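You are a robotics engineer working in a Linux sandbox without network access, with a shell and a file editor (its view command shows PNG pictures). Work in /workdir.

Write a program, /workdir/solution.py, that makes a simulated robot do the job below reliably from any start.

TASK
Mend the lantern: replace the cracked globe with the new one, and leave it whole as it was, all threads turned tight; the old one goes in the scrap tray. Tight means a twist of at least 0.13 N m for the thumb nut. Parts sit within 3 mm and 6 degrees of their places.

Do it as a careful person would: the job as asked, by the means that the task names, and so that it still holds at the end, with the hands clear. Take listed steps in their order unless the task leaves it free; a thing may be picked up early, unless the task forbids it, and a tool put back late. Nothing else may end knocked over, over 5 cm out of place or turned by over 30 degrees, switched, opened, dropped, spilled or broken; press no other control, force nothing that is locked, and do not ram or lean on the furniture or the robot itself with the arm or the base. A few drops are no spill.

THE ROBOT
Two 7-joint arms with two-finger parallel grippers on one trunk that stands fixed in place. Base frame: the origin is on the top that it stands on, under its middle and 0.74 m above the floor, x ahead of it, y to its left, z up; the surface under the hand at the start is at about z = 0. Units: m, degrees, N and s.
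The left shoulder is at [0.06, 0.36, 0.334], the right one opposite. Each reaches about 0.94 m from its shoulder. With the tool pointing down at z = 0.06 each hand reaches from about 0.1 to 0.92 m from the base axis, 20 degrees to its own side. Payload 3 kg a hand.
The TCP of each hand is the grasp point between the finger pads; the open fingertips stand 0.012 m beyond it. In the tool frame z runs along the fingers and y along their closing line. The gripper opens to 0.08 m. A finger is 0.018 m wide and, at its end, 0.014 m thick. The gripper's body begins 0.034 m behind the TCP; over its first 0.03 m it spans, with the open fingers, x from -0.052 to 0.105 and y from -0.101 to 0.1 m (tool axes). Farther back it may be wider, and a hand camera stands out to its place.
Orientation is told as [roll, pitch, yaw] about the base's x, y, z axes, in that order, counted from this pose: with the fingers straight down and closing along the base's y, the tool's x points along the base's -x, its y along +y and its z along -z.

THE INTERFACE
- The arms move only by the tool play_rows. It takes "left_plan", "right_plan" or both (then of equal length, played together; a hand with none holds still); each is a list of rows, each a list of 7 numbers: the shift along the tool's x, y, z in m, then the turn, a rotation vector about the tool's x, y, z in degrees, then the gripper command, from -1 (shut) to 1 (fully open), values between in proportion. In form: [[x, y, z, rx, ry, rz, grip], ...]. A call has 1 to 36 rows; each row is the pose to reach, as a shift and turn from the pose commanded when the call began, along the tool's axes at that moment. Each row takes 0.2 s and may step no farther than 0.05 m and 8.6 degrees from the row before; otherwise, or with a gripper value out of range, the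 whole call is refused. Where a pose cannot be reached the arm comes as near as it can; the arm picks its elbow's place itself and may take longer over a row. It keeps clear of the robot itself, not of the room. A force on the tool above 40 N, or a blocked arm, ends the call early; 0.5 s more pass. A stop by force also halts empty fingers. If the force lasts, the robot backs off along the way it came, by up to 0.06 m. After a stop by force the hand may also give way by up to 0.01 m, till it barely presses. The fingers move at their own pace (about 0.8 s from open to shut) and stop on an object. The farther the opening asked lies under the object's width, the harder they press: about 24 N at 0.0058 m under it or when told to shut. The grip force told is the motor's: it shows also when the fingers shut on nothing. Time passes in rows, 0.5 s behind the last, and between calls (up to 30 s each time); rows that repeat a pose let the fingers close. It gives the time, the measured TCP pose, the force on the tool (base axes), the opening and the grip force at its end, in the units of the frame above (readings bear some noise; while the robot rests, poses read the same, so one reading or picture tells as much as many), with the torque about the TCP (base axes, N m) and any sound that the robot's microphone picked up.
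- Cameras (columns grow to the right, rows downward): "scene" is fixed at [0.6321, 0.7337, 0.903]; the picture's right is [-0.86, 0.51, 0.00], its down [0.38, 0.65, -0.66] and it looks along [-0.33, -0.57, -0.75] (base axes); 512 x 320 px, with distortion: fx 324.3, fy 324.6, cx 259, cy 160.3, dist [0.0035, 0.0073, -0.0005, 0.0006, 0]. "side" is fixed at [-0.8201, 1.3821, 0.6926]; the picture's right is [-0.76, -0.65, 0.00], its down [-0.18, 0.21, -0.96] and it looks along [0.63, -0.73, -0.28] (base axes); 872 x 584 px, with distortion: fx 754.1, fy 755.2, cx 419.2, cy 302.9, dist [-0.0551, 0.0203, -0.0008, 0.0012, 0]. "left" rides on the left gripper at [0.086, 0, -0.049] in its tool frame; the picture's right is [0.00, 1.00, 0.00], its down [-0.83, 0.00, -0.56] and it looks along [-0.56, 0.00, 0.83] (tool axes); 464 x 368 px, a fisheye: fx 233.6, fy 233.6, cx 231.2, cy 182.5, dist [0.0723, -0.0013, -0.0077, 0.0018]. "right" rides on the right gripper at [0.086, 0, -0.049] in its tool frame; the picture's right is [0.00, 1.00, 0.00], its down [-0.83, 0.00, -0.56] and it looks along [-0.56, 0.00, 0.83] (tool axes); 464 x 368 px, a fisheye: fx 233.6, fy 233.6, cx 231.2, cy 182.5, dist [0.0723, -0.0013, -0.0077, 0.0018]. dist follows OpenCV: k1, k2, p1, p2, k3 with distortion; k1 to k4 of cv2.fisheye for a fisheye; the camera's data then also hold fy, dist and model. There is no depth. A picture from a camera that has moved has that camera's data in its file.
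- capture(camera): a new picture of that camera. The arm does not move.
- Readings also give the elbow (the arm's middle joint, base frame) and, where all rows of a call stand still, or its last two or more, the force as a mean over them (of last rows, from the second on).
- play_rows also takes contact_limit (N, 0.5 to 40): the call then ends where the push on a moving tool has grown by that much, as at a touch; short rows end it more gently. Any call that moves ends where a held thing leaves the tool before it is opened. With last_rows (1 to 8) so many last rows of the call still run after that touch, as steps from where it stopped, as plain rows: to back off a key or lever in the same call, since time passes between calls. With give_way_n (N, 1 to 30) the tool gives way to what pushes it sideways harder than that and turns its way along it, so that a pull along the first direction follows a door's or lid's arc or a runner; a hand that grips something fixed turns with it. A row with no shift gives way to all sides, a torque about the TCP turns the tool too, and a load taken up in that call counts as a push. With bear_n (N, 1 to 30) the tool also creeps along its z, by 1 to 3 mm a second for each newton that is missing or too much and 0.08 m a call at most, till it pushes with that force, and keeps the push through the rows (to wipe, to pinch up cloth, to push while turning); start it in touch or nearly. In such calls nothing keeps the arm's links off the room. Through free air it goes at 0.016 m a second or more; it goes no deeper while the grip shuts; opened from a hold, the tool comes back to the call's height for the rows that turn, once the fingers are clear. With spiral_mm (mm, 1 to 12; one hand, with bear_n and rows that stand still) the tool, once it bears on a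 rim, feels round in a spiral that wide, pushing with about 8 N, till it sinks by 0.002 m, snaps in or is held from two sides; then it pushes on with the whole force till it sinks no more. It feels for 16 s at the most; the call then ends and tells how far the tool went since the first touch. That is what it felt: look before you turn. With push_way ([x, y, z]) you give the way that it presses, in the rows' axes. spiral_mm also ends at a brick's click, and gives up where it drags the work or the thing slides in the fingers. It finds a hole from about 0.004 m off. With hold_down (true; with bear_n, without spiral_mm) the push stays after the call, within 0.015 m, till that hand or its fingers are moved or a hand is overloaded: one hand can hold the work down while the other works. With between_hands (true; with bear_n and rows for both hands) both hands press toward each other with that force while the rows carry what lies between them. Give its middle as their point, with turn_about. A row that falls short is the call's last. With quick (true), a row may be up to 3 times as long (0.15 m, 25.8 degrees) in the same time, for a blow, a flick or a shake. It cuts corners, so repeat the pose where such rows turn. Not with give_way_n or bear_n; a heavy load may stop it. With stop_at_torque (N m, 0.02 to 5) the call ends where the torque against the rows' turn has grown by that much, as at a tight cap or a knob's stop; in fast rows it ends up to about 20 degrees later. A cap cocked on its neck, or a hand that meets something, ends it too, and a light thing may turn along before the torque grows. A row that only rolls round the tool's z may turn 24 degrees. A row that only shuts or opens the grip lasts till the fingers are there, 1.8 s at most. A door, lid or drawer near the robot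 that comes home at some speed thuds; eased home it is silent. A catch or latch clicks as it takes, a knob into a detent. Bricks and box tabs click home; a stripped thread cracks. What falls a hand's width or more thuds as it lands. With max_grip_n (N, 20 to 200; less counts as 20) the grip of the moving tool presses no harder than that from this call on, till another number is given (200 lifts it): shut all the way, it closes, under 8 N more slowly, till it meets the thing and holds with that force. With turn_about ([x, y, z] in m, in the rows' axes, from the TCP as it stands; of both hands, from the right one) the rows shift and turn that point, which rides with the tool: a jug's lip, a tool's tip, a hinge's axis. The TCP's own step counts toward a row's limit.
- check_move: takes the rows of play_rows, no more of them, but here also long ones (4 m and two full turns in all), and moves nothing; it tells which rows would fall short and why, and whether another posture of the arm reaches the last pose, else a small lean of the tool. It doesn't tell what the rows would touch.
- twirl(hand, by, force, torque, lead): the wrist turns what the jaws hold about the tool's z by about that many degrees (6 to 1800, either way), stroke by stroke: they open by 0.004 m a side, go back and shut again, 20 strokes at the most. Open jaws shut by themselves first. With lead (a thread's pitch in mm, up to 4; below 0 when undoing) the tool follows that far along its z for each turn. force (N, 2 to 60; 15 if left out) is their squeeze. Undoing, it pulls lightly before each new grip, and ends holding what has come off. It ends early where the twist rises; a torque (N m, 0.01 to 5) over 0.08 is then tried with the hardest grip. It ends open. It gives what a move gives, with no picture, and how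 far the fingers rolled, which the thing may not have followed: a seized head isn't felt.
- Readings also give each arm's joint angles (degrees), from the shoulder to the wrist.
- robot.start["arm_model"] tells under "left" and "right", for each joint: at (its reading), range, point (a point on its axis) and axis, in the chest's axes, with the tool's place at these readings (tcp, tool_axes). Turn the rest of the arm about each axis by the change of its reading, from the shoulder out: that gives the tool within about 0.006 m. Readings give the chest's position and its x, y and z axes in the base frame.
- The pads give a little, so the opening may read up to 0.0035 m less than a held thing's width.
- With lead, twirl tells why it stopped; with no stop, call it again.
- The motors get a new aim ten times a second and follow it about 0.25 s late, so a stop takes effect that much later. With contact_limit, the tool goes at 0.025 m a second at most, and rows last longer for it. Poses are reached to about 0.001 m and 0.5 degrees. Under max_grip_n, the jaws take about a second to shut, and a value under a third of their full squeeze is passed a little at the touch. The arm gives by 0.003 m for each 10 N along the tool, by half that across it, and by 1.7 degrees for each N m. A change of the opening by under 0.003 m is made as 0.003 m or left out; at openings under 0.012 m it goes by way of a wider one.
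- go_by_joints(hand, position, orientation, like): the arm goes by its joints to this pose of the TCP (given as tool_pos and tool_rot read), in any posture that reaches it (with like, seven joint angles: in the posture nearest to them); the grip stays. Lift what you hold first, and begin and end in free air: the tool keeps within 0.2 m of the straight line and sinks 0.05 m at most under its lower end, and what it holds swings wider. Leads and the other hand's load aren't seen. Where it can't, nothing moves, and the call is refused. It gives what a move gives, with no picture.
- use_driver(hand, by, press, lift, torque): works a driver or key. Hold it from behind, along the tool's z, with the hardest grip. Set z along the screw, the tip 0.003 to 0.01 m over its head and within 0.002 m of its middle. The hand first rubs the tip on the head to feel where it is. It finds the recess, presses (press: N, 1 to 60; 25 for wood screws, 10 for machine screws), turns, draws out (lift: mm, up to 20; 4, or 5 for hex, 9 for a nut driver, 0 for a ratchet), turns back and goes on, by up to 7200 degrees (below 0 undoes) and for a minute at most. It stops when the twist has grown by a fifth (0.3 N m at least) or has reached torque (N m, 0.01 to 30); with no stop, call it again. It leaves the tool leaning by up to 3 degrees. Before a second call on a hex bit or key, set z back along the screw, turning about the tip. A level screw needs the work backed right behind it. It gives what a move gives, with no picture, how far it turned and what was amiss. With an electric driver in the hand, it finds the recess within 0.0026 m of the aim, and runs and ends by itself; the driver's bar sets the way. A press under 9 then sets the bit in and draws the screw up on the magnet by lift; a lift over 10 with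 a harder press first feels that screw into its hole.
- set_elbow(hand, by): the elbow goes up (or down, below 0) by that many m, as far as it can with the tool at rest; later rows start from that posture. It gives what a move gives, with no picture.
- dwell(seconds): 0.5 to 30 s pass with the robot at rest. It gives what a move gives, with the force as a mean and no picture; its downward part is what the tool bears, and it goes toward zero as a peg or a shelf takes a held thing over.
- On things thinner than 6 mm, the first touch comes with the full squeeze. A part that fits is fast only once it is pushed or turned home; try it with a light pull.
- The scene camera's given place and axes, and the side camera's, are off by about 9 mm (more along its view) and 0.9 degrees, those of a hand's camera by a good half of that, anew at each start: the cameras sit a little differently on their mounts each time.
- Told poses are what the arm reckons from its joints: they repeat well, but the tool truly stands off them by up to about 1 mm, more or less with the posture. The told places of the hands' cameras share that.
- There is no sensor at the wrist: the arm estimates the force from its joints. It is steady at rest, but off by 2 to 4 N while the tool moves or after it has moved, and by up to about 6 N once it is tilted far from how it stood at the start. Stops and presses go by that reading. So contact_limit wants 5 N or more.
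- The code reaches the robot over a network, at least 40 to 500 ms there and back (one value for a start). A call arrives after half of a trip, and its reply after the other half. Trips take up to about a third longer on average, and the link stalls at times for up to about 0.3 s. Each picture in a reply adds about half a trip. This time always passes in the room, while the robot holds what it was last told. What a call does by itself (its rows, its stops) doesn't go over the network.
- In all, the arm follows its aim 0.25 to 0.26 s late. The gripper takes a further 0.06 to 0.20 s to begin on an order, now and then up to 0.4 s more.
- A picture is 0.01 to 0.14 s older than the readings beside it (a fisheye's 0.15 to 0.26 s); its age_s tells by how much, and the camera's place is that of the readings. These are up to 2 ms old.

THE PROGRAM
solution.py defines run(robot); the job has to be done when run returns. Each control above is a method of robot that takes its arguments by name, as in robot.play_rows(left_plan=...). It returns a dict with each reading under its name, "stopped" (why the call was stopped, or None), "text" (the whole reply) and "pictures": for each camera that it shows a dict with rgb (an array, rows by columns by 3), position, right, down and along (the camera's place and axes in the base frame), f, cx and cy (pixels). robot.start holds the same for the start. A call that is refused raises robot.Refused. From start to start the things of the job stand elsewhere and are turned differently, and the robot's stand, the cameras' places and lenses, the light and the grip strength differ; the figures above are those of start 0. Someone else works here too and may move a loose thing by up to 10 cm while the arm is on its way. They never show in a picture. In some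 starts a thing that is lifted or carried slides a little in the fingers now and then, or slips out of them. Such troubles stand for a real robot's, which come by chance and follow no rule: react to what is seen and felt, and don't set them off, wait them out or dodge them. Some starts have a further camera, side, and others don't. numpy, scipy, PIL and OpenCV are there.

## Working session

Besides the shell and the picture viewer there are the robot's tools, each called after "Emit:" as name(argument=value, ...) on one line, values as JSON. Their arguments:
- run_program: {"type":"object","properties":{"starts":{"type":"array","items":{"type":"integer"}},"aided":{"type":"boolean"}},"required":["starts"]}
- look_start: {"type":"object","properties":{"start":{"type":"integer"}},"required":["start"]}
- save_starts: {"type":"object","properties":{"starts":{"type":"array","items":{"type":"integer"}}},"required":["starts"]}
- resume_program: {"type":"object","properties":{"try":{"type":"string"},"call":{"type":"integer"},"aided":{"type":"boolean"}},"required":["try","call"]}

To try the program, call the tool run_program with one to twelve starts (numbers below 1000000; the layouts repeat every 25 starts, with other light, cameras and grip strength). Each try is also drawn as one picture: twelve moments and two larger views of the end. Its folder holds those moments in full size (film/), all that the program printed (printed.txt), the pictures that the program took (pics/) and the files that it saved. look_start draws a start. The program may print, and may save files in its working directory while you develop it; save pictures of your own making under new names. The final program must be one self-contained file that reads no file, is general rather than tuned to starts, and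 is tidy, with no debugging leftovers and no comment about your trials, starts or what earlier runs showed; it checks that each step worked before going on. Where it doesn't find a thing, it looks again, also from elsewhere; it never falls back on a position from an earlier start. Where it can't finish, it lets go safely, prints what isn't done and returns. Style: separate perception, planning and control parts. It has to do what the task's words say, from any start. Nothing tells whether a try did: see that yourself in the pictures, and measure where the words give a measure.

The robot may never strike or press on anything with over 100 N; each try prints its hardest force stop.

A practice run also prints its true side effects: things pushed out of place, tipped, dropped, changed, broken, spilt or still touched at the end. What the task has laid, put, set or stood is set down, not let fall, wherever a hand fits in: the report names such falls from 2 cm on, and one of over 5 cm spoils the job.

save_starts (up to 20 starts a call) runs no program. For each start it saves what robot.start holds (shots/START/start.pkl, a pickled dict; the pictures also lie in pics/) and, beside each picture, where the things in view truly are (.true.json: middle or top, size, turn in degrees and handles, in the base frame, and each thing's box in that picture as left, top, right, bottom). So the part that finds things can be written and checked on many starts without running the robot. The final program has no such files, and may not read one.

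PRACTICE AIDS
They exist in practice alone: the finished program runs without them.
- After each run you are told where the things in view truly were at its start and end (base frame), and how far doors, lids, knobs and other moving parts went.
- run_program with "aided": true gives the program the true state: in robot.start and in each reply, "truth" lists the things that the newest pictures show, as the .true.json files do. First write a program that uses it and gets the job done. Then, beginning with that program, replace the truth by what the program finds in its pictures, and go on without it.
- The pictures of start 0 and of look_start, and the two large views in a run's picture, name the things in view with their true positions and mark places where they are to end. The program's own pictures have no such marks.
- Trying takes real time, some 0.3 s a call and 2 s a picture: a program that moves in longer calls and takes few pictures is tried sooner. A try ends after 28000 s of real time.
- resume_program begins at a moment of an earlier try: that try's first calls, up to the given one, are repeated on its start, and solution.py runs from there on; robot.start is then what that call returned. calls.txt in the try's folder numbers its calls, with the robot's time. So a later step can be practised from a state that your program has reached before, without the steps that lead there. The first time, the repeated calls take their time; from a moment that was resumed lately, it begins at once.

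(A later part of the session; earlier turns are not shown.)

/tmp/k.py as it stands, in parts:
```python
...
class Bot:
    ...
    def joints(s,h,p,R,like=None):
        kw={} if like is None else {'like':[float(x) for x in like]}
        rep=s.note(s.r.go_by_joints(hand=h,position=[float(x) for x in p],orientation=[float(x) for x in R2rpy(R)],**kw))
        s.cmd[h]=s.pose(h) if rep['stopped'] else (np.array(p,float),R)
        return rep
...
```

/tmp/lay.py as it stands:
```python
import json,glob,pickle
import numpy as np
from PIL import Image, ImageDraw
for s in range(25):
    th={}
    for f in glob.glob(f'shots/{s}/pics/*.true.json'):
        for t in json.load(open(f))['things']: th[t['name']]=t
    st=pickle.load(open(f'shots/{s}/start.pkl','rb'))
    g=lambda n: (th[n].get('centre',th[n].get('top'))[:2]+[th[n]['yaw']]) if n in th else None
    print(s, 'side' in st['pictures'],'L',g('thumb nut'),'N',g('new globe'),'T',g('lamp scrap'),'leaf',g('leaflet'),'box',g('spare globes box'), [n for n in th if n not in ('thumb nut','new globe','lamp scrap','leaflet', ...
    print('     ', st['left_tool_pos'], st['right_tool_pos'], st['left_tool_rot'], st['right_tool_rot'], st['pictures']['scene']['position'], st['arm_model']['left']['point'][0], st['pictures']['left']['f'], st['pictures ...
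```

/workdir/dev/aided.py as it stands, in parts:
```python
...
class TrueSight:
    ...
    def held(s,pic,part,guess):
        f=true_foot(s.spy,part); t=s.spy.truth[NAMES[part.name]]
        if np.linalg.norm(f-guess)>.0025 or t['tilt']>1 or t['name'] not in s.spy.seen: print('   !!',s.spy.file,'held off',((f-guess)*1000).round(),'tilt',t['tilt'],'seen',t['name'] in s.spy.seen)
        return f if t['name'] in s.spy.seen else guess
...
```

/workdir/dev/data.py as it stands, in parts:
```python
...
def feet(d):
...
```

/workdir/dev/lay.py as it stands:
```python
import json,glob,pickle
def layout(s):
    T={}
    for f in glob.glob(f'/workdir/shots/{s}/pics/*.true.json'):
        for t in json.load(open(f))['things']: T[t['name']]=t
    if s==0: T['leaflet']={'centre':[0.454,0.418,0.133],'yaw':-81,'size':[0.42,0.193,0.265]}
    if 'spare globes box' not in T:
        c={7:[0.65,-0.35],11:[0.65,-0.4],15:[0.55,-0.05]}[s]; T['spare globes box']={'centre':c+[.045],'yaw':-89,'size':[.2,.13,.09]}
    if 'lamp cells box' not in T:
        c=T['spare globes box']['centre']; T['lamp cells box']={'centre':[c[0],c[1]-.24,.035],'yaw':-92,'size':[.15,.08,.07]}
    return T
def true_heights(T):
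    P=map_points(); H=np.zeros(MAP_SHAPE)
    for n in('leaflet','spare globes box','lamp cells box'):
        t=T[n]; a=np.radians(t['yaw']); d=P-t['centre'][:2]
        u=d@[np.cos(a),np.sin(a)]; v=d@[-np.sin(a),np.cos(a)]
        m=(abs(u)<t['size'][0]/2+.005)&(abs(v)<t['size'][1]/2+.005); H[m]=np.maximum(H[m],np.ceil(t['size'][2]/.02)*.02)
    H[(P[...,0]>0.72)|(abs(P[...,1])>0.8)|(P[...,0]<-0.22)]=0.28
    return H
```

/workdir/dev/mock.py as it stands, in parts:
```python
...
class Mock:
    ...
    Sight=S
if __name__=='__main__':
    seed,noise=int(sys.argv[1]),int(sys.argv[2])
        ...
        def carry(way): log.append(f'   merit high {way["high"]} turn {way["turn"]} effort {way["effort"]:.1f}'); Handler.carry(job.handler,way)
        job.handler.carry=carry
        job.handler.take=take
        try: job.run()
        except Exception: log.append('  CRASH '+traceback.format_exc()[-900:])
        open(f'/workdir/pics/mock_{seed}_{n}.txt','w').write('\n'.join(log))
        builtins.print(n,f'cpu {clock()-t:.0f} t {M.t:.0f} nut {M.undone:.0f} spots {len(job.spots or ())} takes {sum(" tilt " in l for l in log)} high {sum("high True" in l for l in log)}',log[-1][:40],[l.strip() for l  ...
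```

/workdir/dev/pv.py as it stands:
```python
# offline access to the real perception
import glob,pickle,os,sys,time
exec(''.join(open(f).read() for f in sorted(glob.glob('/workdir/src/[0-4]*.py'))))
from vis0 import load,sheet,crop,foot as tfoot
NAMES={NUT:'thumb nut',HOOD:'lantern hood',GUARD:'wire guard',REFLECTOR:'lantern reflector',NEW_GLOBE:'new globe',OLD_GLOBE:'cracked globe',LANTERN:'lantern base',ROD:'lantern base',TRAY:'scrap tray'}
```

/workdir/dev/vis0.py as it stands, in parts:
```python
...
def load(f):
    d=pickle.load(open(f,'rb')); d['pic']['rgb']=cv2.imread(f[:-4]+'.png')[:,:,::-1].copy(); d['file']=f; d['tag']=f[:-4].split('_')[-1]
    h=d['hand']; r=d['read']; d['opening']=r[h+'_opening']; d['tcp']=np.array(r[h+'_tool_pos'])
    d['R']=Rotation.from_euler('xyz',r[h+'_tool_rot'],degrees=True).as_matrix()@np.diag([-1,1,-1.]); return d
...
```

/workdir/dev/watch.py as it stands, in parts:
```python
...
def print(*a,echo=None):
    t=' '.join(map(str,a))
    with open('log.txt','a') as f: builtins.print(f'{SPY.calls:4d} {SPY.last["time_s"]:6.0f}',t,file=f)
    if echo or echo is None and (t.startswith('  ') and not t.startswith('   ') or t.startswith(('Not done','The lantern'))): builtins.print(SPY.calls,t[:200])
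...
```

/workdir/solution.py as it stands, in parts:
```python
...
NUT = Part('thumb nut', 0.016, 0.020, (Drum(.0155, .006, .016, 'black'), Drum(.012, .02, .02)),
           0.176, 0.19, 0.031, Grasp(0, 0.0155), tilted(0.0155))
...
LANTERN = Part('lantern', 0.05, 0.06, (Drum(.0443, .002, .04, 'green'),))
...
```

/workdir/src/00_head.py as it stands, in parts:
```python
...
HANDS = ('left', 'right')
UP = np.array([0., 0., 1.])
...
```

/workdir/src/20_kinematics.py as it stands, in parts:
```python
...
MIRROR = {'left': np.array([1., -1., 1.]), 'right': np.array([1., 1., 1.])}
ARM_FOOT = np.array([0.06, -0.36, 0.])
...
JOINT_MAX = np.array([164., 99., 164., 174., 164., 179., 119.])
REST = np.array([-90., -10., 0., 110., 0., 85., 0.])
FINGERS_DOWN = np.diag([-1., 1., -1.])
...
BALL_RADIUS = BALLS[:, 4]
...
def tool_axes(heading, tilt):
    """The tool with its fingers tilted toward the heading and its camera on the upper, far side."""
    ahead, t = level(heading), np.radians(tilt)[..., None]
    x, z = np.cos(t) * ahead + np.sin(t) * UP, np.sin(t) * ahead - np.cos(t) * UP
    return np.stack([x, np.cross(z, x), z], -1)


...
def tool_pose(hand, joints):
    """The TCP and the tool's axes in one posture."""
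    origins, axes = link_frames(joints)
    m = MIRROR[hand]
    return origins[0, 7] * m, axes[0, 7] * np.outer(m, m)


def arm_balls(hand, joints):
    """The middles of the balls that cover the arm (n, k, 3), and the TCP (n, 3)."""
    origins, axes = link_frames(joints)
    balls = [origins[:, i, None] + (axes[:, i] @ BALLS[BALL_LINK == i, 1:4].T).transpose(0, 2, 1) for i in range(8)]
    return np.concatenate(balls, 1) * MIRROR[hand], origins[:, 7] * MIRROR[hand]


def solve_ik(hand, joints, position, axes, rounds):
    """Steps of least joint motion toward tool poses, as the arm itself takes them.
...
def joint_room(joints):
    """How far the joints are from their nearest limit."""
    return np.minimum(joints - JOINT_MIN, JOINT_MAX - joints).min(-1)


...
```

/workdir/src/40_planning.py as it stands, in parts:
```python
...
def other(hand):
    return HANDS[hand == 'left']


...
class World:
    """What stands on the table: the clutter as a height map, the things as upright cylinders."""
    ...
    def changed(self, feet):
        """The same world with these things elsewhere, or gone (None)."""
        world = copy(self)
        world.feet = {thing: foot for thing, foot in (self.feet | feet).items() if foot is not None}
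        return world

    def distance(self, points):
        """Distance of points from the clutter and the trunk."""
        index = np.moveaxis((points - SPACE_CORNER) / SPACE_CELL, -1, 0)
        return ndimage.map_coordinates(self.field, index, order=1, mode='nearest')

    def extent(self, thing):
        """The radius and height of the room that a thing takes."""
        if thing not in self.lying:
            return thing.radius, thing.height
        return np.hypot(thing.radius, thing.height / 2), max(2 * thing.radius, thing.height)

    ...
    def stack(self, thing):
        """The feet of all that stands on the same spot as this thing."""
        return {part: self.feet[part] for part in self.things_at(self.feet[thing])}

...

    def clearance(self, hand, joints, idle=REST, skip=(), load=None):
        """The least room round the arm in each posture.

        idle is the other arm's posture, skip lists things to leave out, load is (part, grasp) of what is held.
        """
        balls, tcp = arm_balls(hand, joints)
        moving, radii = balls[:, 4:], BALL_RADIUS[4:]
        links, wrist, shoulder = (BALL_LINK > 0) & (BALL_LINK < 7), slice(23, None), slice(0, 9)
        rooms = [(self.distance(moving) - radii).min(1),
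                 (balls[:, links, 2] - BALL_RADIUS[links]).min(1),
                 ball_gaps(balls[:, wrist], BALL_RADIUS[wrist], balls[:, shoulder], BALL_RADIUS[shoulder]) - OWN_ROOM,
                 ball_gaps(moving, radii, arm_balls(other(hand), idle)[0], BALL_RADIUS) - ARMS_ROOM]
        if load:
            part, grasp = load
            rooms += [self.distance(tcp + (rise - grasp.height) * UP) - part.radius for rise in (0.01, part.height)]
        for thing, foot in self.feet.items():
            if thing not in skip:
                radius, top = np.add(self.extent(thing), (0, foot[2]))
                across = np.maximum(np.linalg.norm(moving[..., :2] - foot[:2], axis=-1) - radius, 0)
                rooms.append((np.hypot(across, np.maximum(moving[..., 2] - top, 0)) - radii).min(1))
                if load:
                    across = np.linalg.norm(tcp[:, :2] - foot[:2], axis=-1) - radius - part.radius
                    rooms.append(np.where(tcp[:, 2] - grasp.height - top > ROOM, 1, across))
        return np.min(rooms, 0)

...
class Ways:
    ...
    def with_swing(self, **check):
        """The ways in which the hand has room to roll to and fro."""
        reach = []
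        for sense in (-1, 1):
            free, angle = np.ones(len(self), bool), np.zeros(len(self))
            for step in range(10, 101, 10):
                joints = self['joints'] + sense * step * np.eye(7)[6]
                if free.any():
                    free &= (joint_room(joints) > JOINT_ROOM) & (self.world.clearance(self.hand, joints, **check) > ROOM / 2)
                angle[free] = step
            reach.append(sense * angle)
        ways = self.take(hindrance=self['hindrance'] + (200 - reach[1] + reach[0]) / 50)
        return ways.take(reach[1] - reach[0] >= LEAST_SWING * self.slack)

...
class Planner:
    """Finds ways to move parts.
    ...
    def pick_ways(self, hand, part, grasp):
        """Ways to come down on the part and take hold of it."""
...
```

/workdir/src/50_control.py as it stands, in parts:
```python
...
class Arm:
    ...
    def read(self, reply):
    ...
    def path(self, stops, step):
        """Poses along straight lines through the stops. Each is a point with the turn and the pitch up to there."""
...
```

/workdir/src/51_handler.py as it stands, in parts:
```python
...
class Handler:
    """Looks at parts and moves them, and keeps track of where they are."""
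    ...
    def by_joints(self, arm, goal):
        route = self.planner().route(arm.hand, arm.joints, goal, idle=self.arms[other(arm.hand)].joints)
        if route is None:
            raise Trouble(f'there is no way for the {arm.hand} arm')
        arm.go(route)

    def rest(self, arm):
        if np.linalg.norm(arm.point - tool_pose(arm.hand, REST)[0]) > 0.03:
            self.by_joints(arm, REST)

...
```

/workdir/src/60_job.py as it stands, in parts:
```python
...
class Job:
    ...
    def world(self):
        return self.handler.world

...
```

```bash
cd /workdir; for r in 027_start7 027_start8 027_start15 028_start7; do echo == $r; grep -v "find\|truth" runs/$r/log.txt | head -14 | cut -c1-170; tail -3 runs/$r/log.txt| cut -c1-170; done
cd dev; cat > f2.py <<'E'
import sys; 
exec(open('mock.py').read().split("if __name__")[0])
for n in map(int,sys.argv[1:]):
    M=Mock(n,np.random.default_rng(0),0); W=World(*M.map).changed(M.feet)
    for slack in (1,.5,.25,.02):
      for hand in HANDS:
        P=Planner(W,np.random.default_rng(0),slack); ways=P.pick_ways(hand,NUT,NUT.fit); w2=ways.with_swing(skip=W.stack(NUT)) if len(ways) else ways
        print(n,slack,hand,len(ways),len(w2), len(ways) and (ways['room'].max().round(3)), len(w2) and (200-w2['hindrance'].min()*50))
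E
OMP_NUM_THREADS=1 python3 f2.py 7 8 15 19 21
```

```text
== 027_start7
take off the thumb nut
   t 55.0 left tilt 0 hd 105.0 turn 0.0 goal [ 0.39 -0.09  0.  ] merit 0.4 [ 55.  14.  26. 114.  -8.  53.  11.]
   yaw before base -24.0 nut -24.0 rel 0.0 z 0.186 t 76.3
      stroke 20 0.11 [ 0.1597 -0.2269  0.191 ]
      stroke 20 0.03 [ 0.1605 -0.2266  0.1884]
      stroke 20 0.02 [ 0.1602 -0.227   0.1902]
TROUBLE the thumb nut does not come off call 172
time_s: 863.6
left_tool_pos: [0.1601, -0.227, 0.2023]
left_tool_rot: [0.0, -0.4, -103.9]
left_contact_force: [0.7, -0.8, -0.1]
left_mean force: [0.81, -0.7, -0.3]
left_torque: [0.08, 0.25, 0.03]
left_opening: 0.0477
right_grip_force: 0.1
right_joint angles: [-85.9, -10.1
{'lantern base': ([0.163, -0.228, 0.095], 0), 'new globe': ([0.281, -0.263, 0.035], 0), 'lantern reflector': ([0.16, -0.228, 0.126], 0), 'wire guard': ([0.16, -0.228, 0.1
== 027_start8
take off the thumb nut
   t 60.4 right tilt 0 hd 300.0 turn 0.0 goal [0.39 0.15 0.  ] merit -0.9 [ 24.  32.  77. 117. -36.  60.  -2.]
   yaw before base -79.0 nut -79.0 rel 0.0 z 0.186 t 111.5
      stroke 20 0.23 [0.0209 0.2101 0.19  ]
      stroke 20 0.06 [0.0214 0.2112 0.1913]
      stroke 20 0.1 [0.0214 0.21   0.1917]
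      stroke 20 0.0 [0.0215 0.2093 0.1917]
      stroke 20 0.01 [0.0213 0.2101 0.1915]
TROUBLE the thumb nut does not come off call 201
time_s: 831.1
left_tool_pos: [0.0594, 0.8484, 0.46]
left_tool_rot: [0.1, 5.1, 89.9]
left_contact_force: [-0.4, 0.5, -2.2]
left_mean force: [-0.45, 0.49, -2.22]
right_grip_force: 0.1
right_joint angles: [55.1, 17.4, 39.9, 1
{'lantern base': ([0.022, 0.207, 0.095], 0), 'new globe': ([0.184, 0.235, 0.035], 0), 'lantern reflector': ([0.022, 0.209, 0.126], 0), 'wire guard': ([0.022, 0.209, 0.101
== 027_start15
take off the thumb nut
   t 54.3 right tilt 0 hd 270.0 turn 0.0 goal [ 0.33 -0.12  0.  ] merit 0.7 [ 14.  54.  91. 120. -58.  74.  39.]
   yaw before base -103.0 nut -103.0 rel 0.0 z 0.186 t 84.9
      stroke 20 0.16 [0.0482 0.1891 0.1911]
      stroke 20 0.04 [0.046  0.1893 0.1914]
      stroke 20 -0.01 [0.0481 0.1884 0.1917]
      [stop] 104 twirl it has come off its thread and is still held
   off after 2250.0 [0.0415 0.1872 0.2042] [np.float64(-150.0000000000216), np.float64(-2.1614710021822248e-11)]
   yaw off base -93.0 nut 45.0 rel 138.0 z 0.199 t 443.4
   !! p012_r_held held off [3. 1. 0.] tilt 0 seen True
   drift [ 4. -0. -3.  0.  5. -1. -4.]
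   drift [ 5.  1. -5.  0. -4. -1.  3.]
take off the hood
   t 460.7 right tilt 0 hd 300.0 turn 15.0 goal [ 0.6  -0.51  0.  ] merit -2.5 [ 16.  31.  80. 123. -37.  58.  -3.]
right_grip_force: 21.5
right_joint angles: [-84.2, 79.4, 72.2, 1
{'lantern base': ([0.044, 0.184, 0.095], 0), 'new globe': ([0.044, 0.187, 0.087], 0), 'lantern reflector': ([0.045, 0.187, 0.126], 0), 'wire guard': ([0.044, 0.186, 0.101
== 028_start7
  34     54     spots {'new globe': [0.28, -0.27], 'cracked globe': [0.24, 0.0], 'guard': [0.45, -0.39], 'hood': [0.15, -0.09], 'thumb nut': [0.33, -0.06]}
  34     54 undo the thumb nut
  34     54      left tilt 0 hd 105.0 goal False merit 3.1
  49     97       stroke 20 undone 20 twist 0.17 before: base -24.0 nut -10.0 rel 14.0 z 0.186
  58    108       stroke 20 undone 40 twist 0.03 before: base -24.0 nut -10.0 rel 14.0 z 0.186
  66    118       stroke 20 undone 60 twist 0.01 before: base -24.0 nut 6.0 rel 30.0 z 0.186
  74    128       stroke 20 undone 80 twist 0.0 before: base -24.0 nut 25.0 rel 49.0 z 0.186
  82    138       stroke 90 undone 170 twist 0.03 before: base -24.0 nut 30.0 rel 54.0 z 0.186
  90    149       stroke 90 undone 260 twist -0.02 before: base -23.0 nut 38.0 rel 61.0 z 0.186
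  98    161       stroke 90 undone 350 twist -0.03 before: base -23.0 nut 128.0 rel 151.0 z 0.186
 106    172       stroke 90 undone 440 twist -0.07 before: base -23.0 nut -142.0 rel 241.0 z 0.187
 114    182       stroke 90 undone 530 twist -0.02 before: base -23.0 nut -52.0 rel 331.0 z 0.187
 122    192       stroke 90 undone 620 twist -0.01 before: base -23.0 nut 39.0 rel 62.0 z 0.187
 130    204       stroke 90 undone 710 twist 0.05 before: base -23.0 nut 129.0 rel 152.0 z 0.188
 958   1418       stroke -8 undone -176 twist 0.17 before: base -35.0 nut -85.0 rel 310.0 z 0.186
 960   1421   the left hand did not get there: None
 965   1430 The lantern is mended.
7 1 left 0 0 0 0
7 1 right 0 0 0 0
7 0.5 left 0 0 0 0
7 0.5 right 0 0 0 0
7 0.25 left 0 0 0 0
7 0.25 right 0 0 0 0
7 0.02 left 12 0 0.002 0
7 0.02 right 0 0 0 0
8 1 left 0 0 0 0
8 1 right 0 0 0 0
8 0.5 left 0 0 0 0
8 0.5 right 0 0 0 0
8 0.25 left 0 0 0 0
8 0.25 right 0 0 0 0
8 0.02 left 0 0 0 0
8 0.02 right 0 0 0 0
15 1 left 0 0 0 0
15 1 right 33 33 0.014 100.0
15 0.5 left 0 0 0 0
15 0.5 right 59 47 0.014 100.0
15 0.25 left 0 0 0 0
15 0.25 right 79 61 0.014 100.0
15 0.02 left 0 0 0 0
15 0.02 right 86 71 0.014 100.0
19 1 left 0 0 0 0
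19 1 right 0 0 0 0
19 0.5 left 0 0 0 0
19 0.5 right 56 53 0.012 80.0
19 0.25 left 0 0 0 0
19 0.25 right 76 70 0.012 89.99999999999999
19 0.02 left 0 0 0 0
19 0.02 right 104 89 0.012 89.99999999999999
21 1 left 91 78 0.023 110.0
21 1 right 0 0 0 0
21 0.5 left 98 93 0.023 110.0
21 0.5 right 0 0 0 0
21 0.25 left 98 92 0.023 110.0
21 0.25 right 0 0 0 0
21 0.02 left 115 105 0.023 110.0
21 0.02 right 0 0 0 0
```

```bash
cd /workdir/dev; cat > f3.py <<'E'
import sys; 
exec(open('mock.py').read().split("if __name__")[0])
def terms(W,hand,q,idle=REST):
    b,_=arm_balls(hand,q); b=b[0]; o=arm_balls(other(hand),idle)[0][0]
    d=W.distance(b[4:])-BALL_RADIUS[4:]; G=np.linalg.norm(b[4:,None]-o,axis=2)-BALL_RADIUS[4:,None]-BALL_RADIUS; i,j=np.unravel_index(G.argmin(),G.shape)
    return f'field {d.min()*1e3:.0f}@{d.argmin()+4} other {G.min()*1e3:.0f}@{i+4}/{j}'
for n,hand,q,hd in((7,'left',[55,14,26,114,-8,53,11],105),(8,'right',[24,32,77,117,-36,60,-2],300)):
    M=Mock(n,np.random.default_rng(0),0); W=World(*M.map).changed(M.feet)
    q=solve_ik(hand,np.array([q],float),(M.feet[NUT]+.0155*UP)[None],tool_axes(np.array([hd*1.]),np.array([0.])),20)[0][0]
    for r in range(-90,91,15):
        x=q+r*np.eye(7)[6]; print(n,r,terms(W,hand,x),' | ',terms(W,hand,x,np.array([-127 if n==7 else -76,10,37 if n==7 else -14,90,0,85,0.])))
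E
OMP_NUM_THREADS=1 python3 f3.py; grep stroke ../runs/028_start7/log.txt | awk '{print $4,$6,$15}' | tr '\n' ';' | cut -c1-1500
```

```text
7 -90 field 42@46 other -12@32/4  |  field 42@46 other 32@32/4
7 -75 field 53@46 other 7@31/4  |  field 53@46 other 51@32/4
7 -60 field 65@46 other 22@31/4  |  field 65@46 other 48@45/1
7 -45 field 66@48 other 24@30/4  |  field 66@48 other 48@45/1
7 -30 field 54@48 other 24@30/4  |  field 54@48 other 51@45/1
7 -15 field 43@48 other 24@30/4  |  field 43@48 other 33@42/2
7 0 field 33@48 other 24@30/4  |  field 33@48 other 18@42/2
7 15 field 26@48 other 13@41/1  |  field 26@48 other 8@42/2
7 30 field 22@48 other 5@42/4  |  field 22@48 other 5@42/2
7 45 field 23@48 other -7@42/4  |  field 23@48 other 5@41/1
7 60 field 26@48 other -13@42/4  |  field 26@48 other 13@41/1
7 75 field 33@48 other -11@42/4  |  field 33@48 other 26@41/1
7 90 field 42@48 other -2@42/4  |  field 42@48 other 27@43/2
8 -90 field 27@46 other -5@32/3  |  field 27@46 other 12@34/2
8 -75 field 20@46 other -11@32/3  |  field 20@46 other -0@34/2
8 -60 field 15@46 other -14@34/2  |  field 15@46 other -6@32/2
8 -45 field 14@46 other -11@34/2  |  field 14@46 other -7@32/5
8 -30 field 16@46 other -2@33/1  |  field 16@46 other -6@32/5
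8 -15 field 20@46 other 9@33/1  |  field 20@46 other 6@32/5
8 0 field 28@46 other 25@33/1  |  field 28@46 other 15@32/4
8 15 field 35@24 other 25@28/7  |  field 35@24 other 31@32/4
8 30 field 35@24 other 25@28/7  |  field 35@24 other 38@45/1
8 45 field 35@24 other 25@28/7  |  field 35@24 other 36@45/1
8 60 field 35@24 other 25@28/7  |  field 35@24 other 38@45/1
8 75 field 35@24 other 18@42/3  |  field 35@24 other 29@42/2
8 90 field 27@48 other 5@42/2  |  field 27@48 other 12@42/2
p010_l_stroke 7 err;20 20 14.0;p011_l_stroke 7 err;20 40 14.0;p012_l_stroke 7 err;20 60 30.0;p013_l_stroke 7 err;20 80 49.0;p014_l_stroke 7 err;90 170 54.0;p015_l_stroke 7 err;90 260 61.0;p016_l_stroke 7 err;90 350 151.0;p017_l_stroke 7 err;90 440 241.0;p018_l_stroke 7 err;90 530 331.0;p019_l_stroke 7 err;90 620 62.0;p020_l_stroke 7 err;90 710 152.0;p021_l_stroke 7 err;90 800 242.0;p022_l_stroke 7 err;90 890 331.0;p023_l_stroke 7 err;90 980 59.0;p024_l_stroke 7 err;90 1070 146.0;p025_l_stroke 7 err;90 1160 233.0;p026_l_stroke 7 err;90 1250 318.0;p027_l_stroke 7 err;90 1340 45.0;p028_l_stroke 7 err;90 1430 131.0;p029_l_stroke 7 err;90 1520 216.0;p030_l_stroke 7 err;90 1610 301.0;p031_l_stroke 7 err;90 1700 26.0;p032_l_stroke 7 err;90 1790 111.0;p033_l_stroke 7 err;90 1880 196.0;p034_l_stroke 7 err;90 1970 280.0;p035_l_stroke 7 err;90 2060 5.0;p036_l_stroke 7 err;90 2150 88.0;p037_l_stroke 7 err;90 2240 171.0;p038_l_stroke 7 err;90 2330 254.0;p039_l_stroke 7 err;80 2410 335.0;p043_l_stroke 7 err;90 1780 68.0;p044_l_stroke 7 err;90 1870 158.0;p045_l_stroke 7 err;90 1960 248.0;p046_l_stroke 7 err;90 2050 342.0;p047_l_stroke 7 err;90 2140 72.0;p048_l_stroke 7 err;90 2230 163.0;p049_l_stroke 7 err;90 2320 253.0;p050_l_stroke 7 err;90 2410 343.0;p104_l_stroke off ;p104_l_stroke 7 err;-90 2070 262.0;p105_l_stroke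 off ;p105_l_stroke 7 err;-90 1980 179.0;p106_l_stroke off ;p106_l_stroke 7 err;-90 1890 97.0;p107_l_stroke off ;p107_l_stroke 7 err;-90 1800 18.0;p108_l_stroke off ;p108_l_s
```

```bash
cd /workdir/dev; cat > f4.py <<'E'
import sys; 
exec(open('mock.py').read().split("if __name__")[0])
for n,hand in((7,'left'),(8,'right'),(19,'right'),(15,'right'),(18,'right')):
    M=Mock(n,np.random.default_rng(0),0); W=World(*M.map).changed(M.feet)
    d=ARM_FOOT-M.feet[LANTERN]*MIRROR[other(hand)]; a=np.degrees(np.arctan2(d[1],d[0]))
    for da in(-20,-10,0,10,20):
      out=[]
      for lean in (10,25):
        REST[:]=[a+da,lean,-90-a-da,100-lean,0,85,0]
        for slack in (1,.5,.25):
          P=Planner(W,np.random.default_rng(0),slack); ways=P.pick_ways(hand,NUT,NUT.fit); w2=ways.with_swing(skip=W.stack(NUT)) if len(ways) else ways
          out.append((len(ways),len(w2), len(w2) and round(200-w2['hindrance'].min()*50)))
      print(n,round(a),da,out,tool_pose('right',REST)[0].round(2))
E
OMP_NUM_THREADS=1 python3 f4.py
```

```text
7 -127 -20 [(52, 52, 80), (72, 72, 80), (73, 72, 80), (52, 52, 80), (72, 72, 80), (73, 72, 80)] [-0.03 -1.01  0.5 ]
7 -127 -10 [(70, 70, 90), (73, 72, 90), (92, 87, 90), (70, 70, 90), (73, 72, 90), (92, 87, 90)] [-0.01 -1.02  0.46]
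7 -127 0 [(59, 59, 80), (94, 92, 80), (98, 92, 80), (59, 59, 80), (94, 92, 80), (98, 92, 80)] [ 0.   -1.02  0.44]
7 -127 10 [(76, 76, 80), (79, 77, 80), (92, 88, 80), (76, 76, 80), (79, 77, 80), (92, 88, 80)] [ 0.02 -1.03  0.41]
7 -127 20 [(56, 56, 70), (70, 68, 70), (72, 68, 70), (56, 56, 70), (70, 68, 70), (72, 68, 70)] [ 0.03 -1.03  0.4 ]
8 -76 -20 [(0, 0, 0), (21, 20, 60), (33, 29, 60), (0, 0, 0), (21, 20, 60), (33, 29, 60)] [ 0.05 -1.03  0.39]
8 -76 -10 [(16, 16, 70), (30, 29, 70), (34, 32, 70), (16, 16, 70), (30, 29, 70), (34, 32, 70)] [ 0.07 -1.03  0.39]
8 -76 0 [(18, 18, 60), (30, 29, 60), (42, 39, 60), (18, 18, 60), (30, 29, 60), (42, 39, 60)] [ 0.08 -1.03  0.39]
8 -76 10 [(19, 19, 60), (30, 29, 60), (35, 32, 60), (19, 19, 60), (30, 29, 60), (35, 32, 60)] [ 0.1  -1.03  0.41]
8 -76 20 [(5, 5, 50), (24, 23, 50), (37, 34, 50), (5, 5, 50), (24, 23, 50), (37, 34, 50)] [ 0.11 -1.02  0.43]
19 -102 -20 [(63, 63, 80), (66, 64, 80), (70, 64, 80), (63, 63, 80), (66, 64, 80), (70, 64, 80)] [ 0.01 -1.02  0.42]
19 -102 -10 [(63, 63, 100), (80, 77, 100), (84, 77, 100), (63, 63, 100), (80, 77, 100), (84, 77, 100)] [ 0.03 -1.03  0.4 ]
19 -102 0 [(62, 62, 90), (102, 86, 90), (106, 86, 90), (62, 62, 90), (102, 86, 90), (106, 86, 90)] [ 0.04 -1.03  0.39]
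19 -102 10 [(52, 52, 80), (56, 53, 80), (99, 89, 90), (52, 52, 80), (56, 53, 80), (99, 89, 90)] [ 0.06 -1.03  0.39]
19 -102 20 [(40, 40, 80), (62, 59, 80), (63, 59, 80), (40, 40, 80), (62, 59, 80), (63, 59, 80)] [ 0.07 -1.03  0.39]
15 -86 -20 [(33, 33, 90), (43, 42, 90), (57, 49, 90), (33, 33, 90), (43, 42, 90), (57, 49, 90)] [ 0.04 -1.03  0.4 ]
15 -86 -10 [(42, 42, 100), (53, 52, 100), (59, 52, 100), (42, 42, 100), (53, 52, 100), (59, 52, 100)] [ 0.05 -1.03  0.39]
15 -86 0 [(39, 39, 100), (70, 58, 100), (79, 70, 100), (39, 39, 100), (70, 58, 100), (79, 70, 100)] [ 0.07 -1.03  0.39]
15 -86 10 [(33, 33, 90), (68, 54, 90), (76, 59, 90), (33, 33, 90), (68, 54, 90), (76, 59, 90)] [ 0.08 -1.03  0.39]
15 -86 20 [(27, 27, 80), (49, 47, 80), (56, 48, 80), (27, 27, 80), (49, 47, 80), (56, 48, 80)] [ 0.1  -1.03  0.41]
18 -124 -20 [(147, 135, 150), (182, 174, 150), (227, 210, 150), (147, 135, 150), (182, 174, 150), (227, 210, 150)] [-0.03 -1.01  0.49]
18 -124 -10 [(212, 212, 200), (270, 267, 200), (279, 268, 200), (212, 212, 200), (270, 267, 200), (279, 268, 200)] [-0.01 -1.02  0.46]
18 -124 0 [(247, 247, 200), (271, 267, 200), (279, 268, 200), (247, 247, 200), (271, 267, 200), (279, 268, 200)] [ 0.01 -1.02  0.43]
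18 -124 10 [(206, 206, 200), (271, 267, 200), (279, 268, 200), (206, 206, 200), (271, 267, 200), (279, 268, 200)] [ 0.02 -1.03  0.41]
18 -124 20 [(126, 122, 200), (174, 171, 200), (210, 200, 200), (126, 122, 200), (174, 171, 200), (210, 200, 200)] [ 0.04 -1.03  0.39]
```

View /workdir/start0/pics/000_side.png

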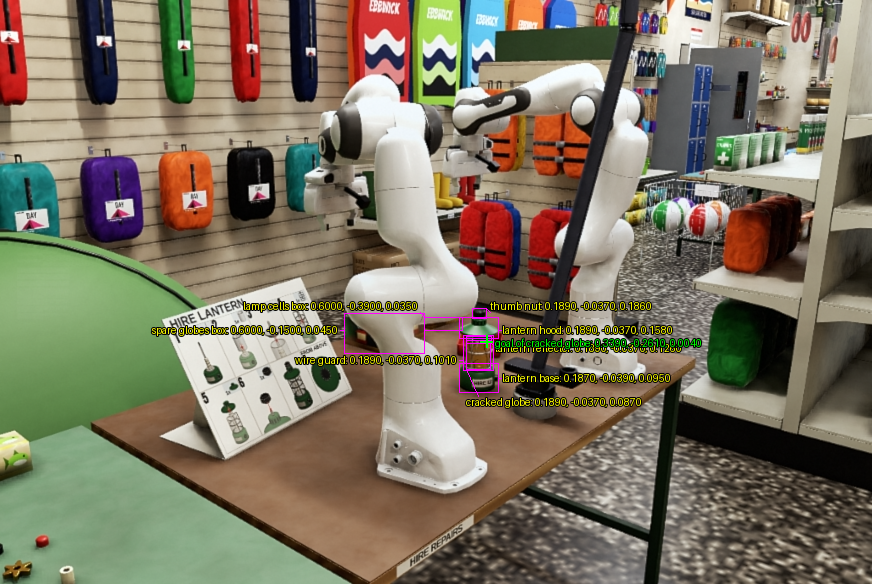

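```bash
cd /workdir/dev; cat > f4.py <<'E'
import sys; 
exec(open('mock.py').read().split("if __name__")[0])
print(tool_pose('right',REST)[0],arm_balls('right',REST)[0][0].min(0))
for n,hand in((7,'left'),(8,'right'),(19,'right')):
    M=Mock(n,np.random.default_rng(0),0); W=World(*M.map).changed(M.feet)
    d=ARM_FOOT-M.feet[LANTERN]*MIRROR[other(hand)]; a=np.degrees(np.arctan2(d[1],d[0]))
    for lean,q4,q6 in ((-10,110,85),(0,105,75),(0,105,110),(6,100,115),(10,95,120)):
        REST[:]=[a,lean,-90-a,q4,0,q6,0]; out=[]
        for slack in (1,.5,.25):
          P=Planner(W,np.random.default_rng(0),slack); ways=P.pick_ways(hand,NUT,NUT.fit); w2=ways.with_swing(skip=W.stack(NUT)) if len(ways) else ways
          out.append((len(ways),len(w2), len(w2) and round(200-w2['hindrance'].min()*50)))
        print(n,round(a),lean,out,tool_pose('right',REST)[0].round(2),arm_balls('right',REST)[0][0][9:].min(0).round(2),solve_ik('right',REST[None],*[x[None] for x in tool_pose('right',REST)],0)[2].round(3))
E
OMP_NUM_THREADS=1 python3 f4.py
```

```text
[ 0.06       -0.84848986  0.46020896] [-0.02485281 -0.88975653  0.164     ]
7 -127 -10 [(0, 0, 0), (94, 92, 80), (98, 92, 80)] [ 0.07 -0.85  0.44] [-0.   -0.9   0.44] [0.077]
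7 -127 0 [(59, 59, 80), (94, 92, 80), (98, 92, 80)] [ 0.06 -0.92  0.42] [-0.02 -0.96  0.42] [0.077]
7 -127 0 [(59, 59, 80), (94, 92, 80), (98, 92, 80)] [ 0.06 -0.79  0.41] [-0.02 -0.93  0.41] [0.075]
7 -127 6 [(59, 59, 80), (94, 92, 80), (98, 92, 80)] [ 0.05 -0.8   0.41] [-0.04 -0.96  0.4 ] [0.075]
7 -127 10 [(59, 59, 80), (94, 92, 80), (98, 92, 80)] [ 0.05 -0.8   0.42] [-0.05 -0.97  0.41] [0.072]
8 -76 -10 [(0, 0, 0), (0, 0, 0), (0, 0, 0)] [ 0.06 -0.85  0.46] [-0.03 -0.89  0.45] [0.093]
8 -76 0 [(18, 18, 60), (30, 29, 60), (42, 39, 60)] [ 0.06 -0.92  0.42] [-0.02 -0.96  0.42] [0.094]
8 -76 0 [(18, 18, 60), (30, 29, 60), (42, 39, 60)] [ 0.06 -0.79  0.41] [-0.02 -0.93  0.41] [0.091]
8 -76 6 [(18, 18, 60), (30, 29, 60), (42, 39, 60)] [ 0.06 -0.8   0.4 ] [-0.02 -0.96  0.4 ] [0.09]
8 -76 10 [(18, 18, 60), (30, 29, 60), (42, 39, 60)] [ 0.06 -0.8   0.4 ] [-0.02 -0.98  0.4 ] [0.086]
19 -102 -10 [(0, 0, 0), (88, 72, 90), (90, 72, 90)] [ 0.06 -0.85  0.46] [-0.02 -0.89  0.45] [0.094]
19 -102 0 [(62, 62, 90), (102, 86, 90), (106, 86, 90)] [ 0.06 -0.92  0.42] [-0.02 -0.96  0.42] [0.094]
19 -102 0 [(62, 62, 90), (102, 86, 90), (106, 86, 90)] [ 0.06 -0.79  0.41] [-0.02 -0.93  0.41] [0.092]
19 -102 6 [(62, 62, 90), (102, 86, 90), (106, 86, 90)] [ 0.06 -0.8   0.4 ] [-0.03 -0.96  0.4 ] [0.09]
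19 -102 10 [(62, 62, 90), (102, 86, 90), (106, 86, 90)] [ 0.06 -0.8   0.4 ] [-0.03 -0.98  0.4 ] [0.086]
```

```bash
cd /workdir; python3 - <<'E'
import re
def sub(f,a,b,n=1):
    s=open(f).read(); assert s.count(a)>=1,(f,a); open(f,'w').write(s.replace(a,b) if n==0 else s.replace(a,b,n))
sub('src/20_kinematics.py',"REST = np.array([-90., -10., 0., 110., 0., 85., 0.])","REST = np.array([-90., 3., 0., 103., 0., 105., 0.])")
sub('src/40_planning.py','''    def extent(self, thing):''','''    def rest(self, hand):
        """The posture of an idle arm. Its shoulder turns its narrow side to a lantern that stands close by."""
        x, y, _ = ARM_FOOT - self.feet.get(LANTERN, 0 * UP) * MIRROR[hand]
        turn = np.clip(np.degrees(np.arctan2(x, -y)), -60, 60) * (np.hypot(x, y) < 0.22)
        return REST + turn * np.array([1, 0, -1, 0, 0, 0, 0])

    def extent(self, thing):''')
sub('src/40_planning.py',"def clearance(self, hand, joints, idle=REST, skip=(), load=None):","def clearance(self, hand, joints, idle=None, skip=(), load=None):")
sub('src/40_planning.py',"idle is the other arm's posture, skip lists things to leave out, load is (part, grasp) of what is held.","idle is the other arm's posture unless it rests, skip lists things to leave out, load is (part, grasp) of what is held.")
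sub('src/40_planning.py',"""        balls, tcp = arm_balls(hand, joints)
        moving""","""        balls, tcp = arm_balls(hand, joints)
        idle = self.rest(other(hand)) if idle is None else idle
        moving""")
sub('src/51_handler.py',"""        if np.linalg.norm(arm.point - tool_pose(arm.hand, REST)[0]) > 0.03:
            self.by_joints(arm, REST)""","""        if np.abs(arm.joints - self.world.rest(arm.hand)).max() > 6:
            self.by_joints(arm, self.world.rest(arm.hand))""")
E
grep -n REST src/*.py; cd dev; (OMP_NUM_THREADS=1 timeout 560 python3 mock.py 1 0 7 4 15 19 > /tmp/a.txt &  OMP_NUM_THREADS=1 timeout 560 python3 mock.py 1 0 8 18 21 22 > /tmp/b.txt; wait); cat /tmp/a.txt /tmp/b.txt
```

```text
src/20_kinematics.py:12:REST = np.array([-90., 3., 0., 103., 0., 105., 0.])
src/40_planning.py:61:        return REST + turn * np.array([1, 0, -1, 0, 0, 0, 0])
7 cpu 42 t 809 nut -34 spots 5 takes 10 high 2 The lantern is mended. []
4 cpu 55 t 652 nut -34 spots 5 takes 10 high 1 The lantern is mended. ['the way of the left hand is not free']
15 cpu 103 t 907 nut -34 spots 5 takes 17 high 4 The lantern is mended. ['the way of the left hand is not free', 'the way of the left hand is not free', 'the way of the left hand is not free', 'the way of the left hand is not free', 'the way of the left hand is not free', 'the way of the left hand is not free']
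19 cpu 92 t 762 nut -34 spots 5 takes 10 high 1 The lantern is mended. []
8 cpu 131 t 919 nut -34 spots 0 takes 10 high 6 The lantern is mended. []
18 cpu 146 t 682 nut -34 spots 0 takes 11 high 2 The lantern is mended. []
```

```bash
cd /workdir; cat pics/mock_1_4.txt | tail -22; echo; cat pics/mock_1_15.txt | head -60; cat /tmp/b.txt
```

```text
   merit high False turn -45.0 effort 2.4
put on the new globe
   right tilt 75 hd 172.5 goal [ 0.15 -0.02  0.05] merit -0.2
   merit high False turn 0.0 effort 1.3
put on the reflector
   right tilt 75 hd 292.5 goal [ 0.15 -0.02  0.12] merit 0.0
   merit high False turn -45.0 effort 2.3
put the cracked globe in the tray
   left tilt 0 hd 75.0 goal [ 0.16 -0.19  0.  ] merit 4.7
   merit high False turn 0.0 effort 2.3
put on the guard
   right tilt 75 hd 195.0 goal [ 0.15 -0.02  0.05] merit -2.7
   merit high True turn -15.0 effort 6.1
put on the hood
   left tilt 0 hd 165.0 goal [ 0.15 -0.02  0.14] merit 0.6
   merit high False turn -180.0 effort 5.1
put on the thumb nut
   left tilt 0 hd 330.0 goal [ 0.15 -0.02  0.18] merit 4.4
   merit high False turn 0.0 effort 1.0
tighten the thumb nut
  the way of the left hand is not free
The lantern is mended.
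find the things and mend the lantern
undo the thumb nut
take off the thumb nut
   right tilt 0 hd 240.0 goal [0.36 0.03 0.  ] merit 0.0
   merit high True turn -15.0 effort 6.1
take off the hood
   right tilt 0 hd 255.0 goal [ 0.39 -0.18  0.  ] merit -1.4
   merit high True turn -30.0 effort 8.2
take off the guard
   left tilt 75 hd 112.5 goal [0.24 0.36 0.  ] merit -4.7
   merit high True turn 0.0 effort 4.7
take off the cracked globe
   left tilt 75 hd 142.5 goal [0.18 0.27 0.  ] merit -0.7
   merit high False turn -15.0 effort 1.4
put on the new globe
   right tilt 75 hd 142.5 goal [0.05 0.19 0.05] merit -0.0
   merit high False turn 0.0 effort 1.8
put on the reflector
   right tilt 75 hd 112.5 goal [0.05 0.19 0.12] merit 1.1
   merit high False turn 15.0 effort 1.4
put the cracked globe in the tray
   left tilt 40 hd 135.0 goal [ 0.13 -0.18  0.  ] merit -5.4
  the way of the left hand is not free
put the cracked globe in the tray
   left tilt 40 hd 135.0 goal [ 0.13 -0.18  0.  ] merit -7.4
  the way of the left hand is not free
put the cracked globe in the tray
   left tilt 40 hd 135.0 goal [ 0.13 -0.18  0.  ] merit -9.2
  the way of the left hand is not free
put the cracked globe in the tray
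   left tilt 40 hd 135.0 goal [ 0.13 -0.18  0.  ] merit -11.2
  the way of the left hand is not free
put the cracked globe in the tray
   left tilt 40 hd 135.0 goal [ 0.13 -0.18  0.  ] merit -13.2
  the way of the left hand is not free
put the cracked globe in the tray
   left tilt 40 hd 135.0 goal [ 0.13 -0.18  0.  ] merit -15.1
  the way of the left hand is not free
put the cracked globe in the tray
   left tilt 40 hd 105.0 goal [0.27 0.24 0.  ] merit -0.5
   merit high False turn -30.0 effort 1.0
put the cracked globe in the tray
   left tilt 40 hd 90.0 goal [ 0.13 -0.18  0.  ] merit -0.8
   merit high False turn 105.0 effort 4.6
put on the guard
   left tilt 75 hd 112.5 goal [0.05 0.19 0.05] merit -3.9
   merit high True turn 0.0 effort 4.7
put on the hood
   right tilt 0 hd 225.0 goal [0.05 0.19 0.14] merit 0.9
   merit high False turn 60.0 effort 4.7
put on the thumb nut
   right tilt 0 hd 225.0 goal [0.05 0.19 0.18] merit 2.2
   merit high False turn 75.0 effort 3.5
tighten the thumb nut
The lantern is mended.8 cpu 131 t 919 nut -34 spots 0 takes 10 high 6 The lantern is mended. []
18 cpu 146 t 682 nut -34 spots 0 takes 11 high 2 The lantern is mended. []
```

```bash
cd /workdir/dev; python3 - <<'E'
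s=open('mock.py').read()
s=s.replace("        job.handler.carry=carry\n","""        job.handler.carry=carry
        def check_way(arm,point,turn=0.,**check):
            try: Handler.check_way(job.handler,arm,point,turn,**check)
            except Trouble:
                q=arm.joints[None]; W=job.handler.world
                for sh in np.linspace(0,1,5):
                    q,miss,fr=solve_ik(arm.hand,q,(arm.aim[0]+sh*(point-arm.aim[0]))[None],tool_axes(np.array([arm.heading+sh*turn]),np.array([arm.tilt])),2)
                    b=arm_balls(arm.hand,q)[0][0]; d=(W.distance(b)-BALL_RADIUS)[4:]
                    log.append(f'   merit why {q.round()} miss {miss.round(4)} free {fr.round(4)} jr {joint_room(q).round()} room {W.clearance(arm.hand,q,**check).round(4)} field {d.min():.3f}@{d.argmin()+4} nothings {W.clearance(arm.hand,q,skip=list(W.feet)).round(4)}')
                log.append(f'   merit by {[x.name for x in traceback.extract_stack()][-5:]} {job.handler.attempt and job.handler.attempt[1].entry.round()}')
                raise
        job.handler.check_way=check_way
""")
open('mock.py','w').write(s)
E
(OMP_NUM_THREADS=1 timeout 560 python3 mock.py 1 0 4 21 > /tmp/a.txt &  OMP_NUM_THREADS=1 timeout 560 python3 mock.py 1 0 15 22 > /tmp/b.txt; wait); cat /tmp/a.txt /tmp/b.txt | cut -c1-150; grep -h "merit why\|merit by" ../pics/mock_1_4.txt;  grep -h "merit why\|merit by" ../pics/mock_1_15.txt | head -6
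```

```text
4 cpu 81 t 652 nut -34 spots 5 takes 10 high 1 The lantern is mended. ['the way of the left hand is not free']
15 cpu 172 t 907 nut -34 spots 5 takes 17 high 4 The lantern is mended. ['the way of the left hand is not free', 'the way of the left hand is not free
22 cpu 86 t 713 nut -34 spots 5 takes 11 high 3 The lantern is mended. []
   merit why [[-22.  84. 100. 150. -78.  89. -37.]] miss [0.] free [0.0618] jr [15.] room [-0.0174] field -0.017@14 nothings [-0.0174]
   merit why [[-22.  84. 102. 150. -76.  91. -37.]] miss [0.] free [0.0626] jr [15.] room [-0.0124] field -0.012@14 nothings [-0.0124]
   merit why [[-22.  83. 105. 149. -74.  92. -37.]] miss [0.] free [0.0636] jr [16.] room [-0.0072] field -0.007@14 nothings [-0.0072]
   merit why [[-22.  83. 107. 148. -72.  93. -37.]] miss [0.] free [0.0648] jr [16.] room [-0.0019] field -0.002@14 nothings [-0.0019]
   merit why [[-22.  83. 110. 147. -70.  94. -37.]] miss [0.] free [0.066] jr [16.] room [0.004] field 0.004@14 nothings [0.004]
   merit by ['tighten', 'leave', 'leave', 'glide', 'check_way'] [-26.  71. 111. 148. -63.  85. -41.]
   merit why [[-19. -24.  69. 169.  21.  65. -22.]] miss [0.] free [0.018] jr [5.] room [0.0278] field 0.045@43 nothings [0.0452]
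   merit why [[-23. -20.  73. 170.  20.  60. -20.]] miss [0.] free [0.0146] jr [4.] room [0.0206] field 0.032@43 nothings [0.0315]
   merit why [[-28. -15.  77. 171.  17.  55. -17.]] miss [0.0001] free [0.0108] jr [3.] room [0.0118] field 0.021@43 nothings [0.0206]
   merit why [[-39.  -9.  86. 171.  10.  50. -12.]] miss [0.0005] free [0.0057] jr [3.] room [0.0078] field 0.013@43 nothings [0.0127]
   merit why [[-62. -12. 111. 172.  17.  46. -16.]] miss [0.007] free [0.0077] jr [2.] room [-0.0014] field 0.002@43 nothings [0.0023]
   merit by ['move_part', 'take', 'take', 'approach', 'check_way'] [ -5. -48.  49. 163.  18.  94. -30.]
```

```bash
cd /workdir/dev; cat > f5.py <<'E'
from pv import *
for run in sorted(glob.glob('../runs/028_*')):
    print(run); last=None; out=[]
    for f in sorted(glob.glob(run+'/p*_stroke.pkl')):
        d=pickle.load(open(f,'rb')); n=int(os.path.basename(f)[1:4]); q=np.array(d['read'][d['hand']+'_joint angles'])
        if last is None or n!=last+1: out.append([])
        out[-1].append(q); last=n
    for o in out:
        if len(o)>10: print('  ',len(o),o[5].round(),o[len(o)//2].round(),o[-1].round(), 'drift',(o[-1]-o[5]).round())
E
python3 f5.py
```

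```text
../runs/028_start0
   17 [ -26.   63.   98.  146.  -68.   72. -182.] [ -27.   64.   99.  147.  -68.   73. -181.] [ -27.   66.  100.  148.  -69.   75. -180.] drift [-1.  4.  2.  2. -1.  3.  1.]
   22 [-30.  50. 101. 149. -59.  61.  70.] [-29.  52. 100. 149. -61.  63.  71.] [-28.  58.  99. 149. -65.  67.  31.] drift [  2.   8.  -2.  -0.  -6.   6. -38.]
../runs/028_start10
   17 [-23.   0.  98. 142.  -1.  38.  16.] [-18.   7.  92. 142. -11.  39.  24.] [-18.  11.  93. 141. -17.  41.  28.] drift [  4.  11.  -5.  -1. -16.   3.  12.]
../runs/028_start11
   17 [ -80.  -34.  141.  100.   26.   55. -159.] [ -80.  -34.  141.  100.   25.   55. -159.] [ -79.  -34.  140.  100.   26.   56. -160.] drift [ 1.  0. -1. -0.  0.  1. -0.]
../runs/028_start12
   17 [ 15.  12.  69. 136. -16.  41. -24.] [ 15.  11.  69. 136. -16.  41. -24.] [ 12.  11.  72. 136. -15.  42. -24.] drift [-4. -1.  4. -0.  1.  1. -1.]
../runs/028_start14
   17 [  6.  28.  77. 132. -37.  48.  34.] [  7.  29.  78. 131. -38.  49.  35.] [  7.  34.  80. 129. -43.  53.  39.] drift [ 0.  6.  3. -3. -6.  5.  6.]
../runs/028_start2
   17 [   4.   70.   83.   99.  -71.   80. -154.] [   5.   70.   84.   99.  -71.   81. -154.] [   4.   71.   85.   99.  -72.   82. -154.] drift [-0.  1.  2. -1. -1.  2.  0.]
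../runs/028_start5
   21 [ 31.  56.  58.  81. -48.  70.   2.] [ 31.  56.  60.  82. -49.  70.   1.] [ 26.  68.  75.  80. -65.  80.   6.] drift [ -6.  12.  16.  -1. -17.  10.   4.]
   33 [  27.   67.   74.   80.  -63.   79. -115.] [  27.   68.   74.   80.  -65.   79. -114.] [ 30.  65.  70.  78. -61.  78. -75.] drift [ 3. -1. -3. -1.  2. -2. 40.]
../runs/028_start7
   30 [-56. -26. 134. 116.  25.  48. -77.] [-56. -25. 133. 116.  25.  49. -76.] [-61. -22. 139. 116.  19.  48. -70.] drift [-5.  4.  6.  0. -5. -0.  7.]
   40 [-44. -32. 120. 115.  35.  53.   3.] [-46. -30. 123. 116.  33.  52.   4.] [-52. -27. 129. 116.  28.  50. -71.] drift [ -8.   5.   9.   1.  -7.  -3. -74.]
```

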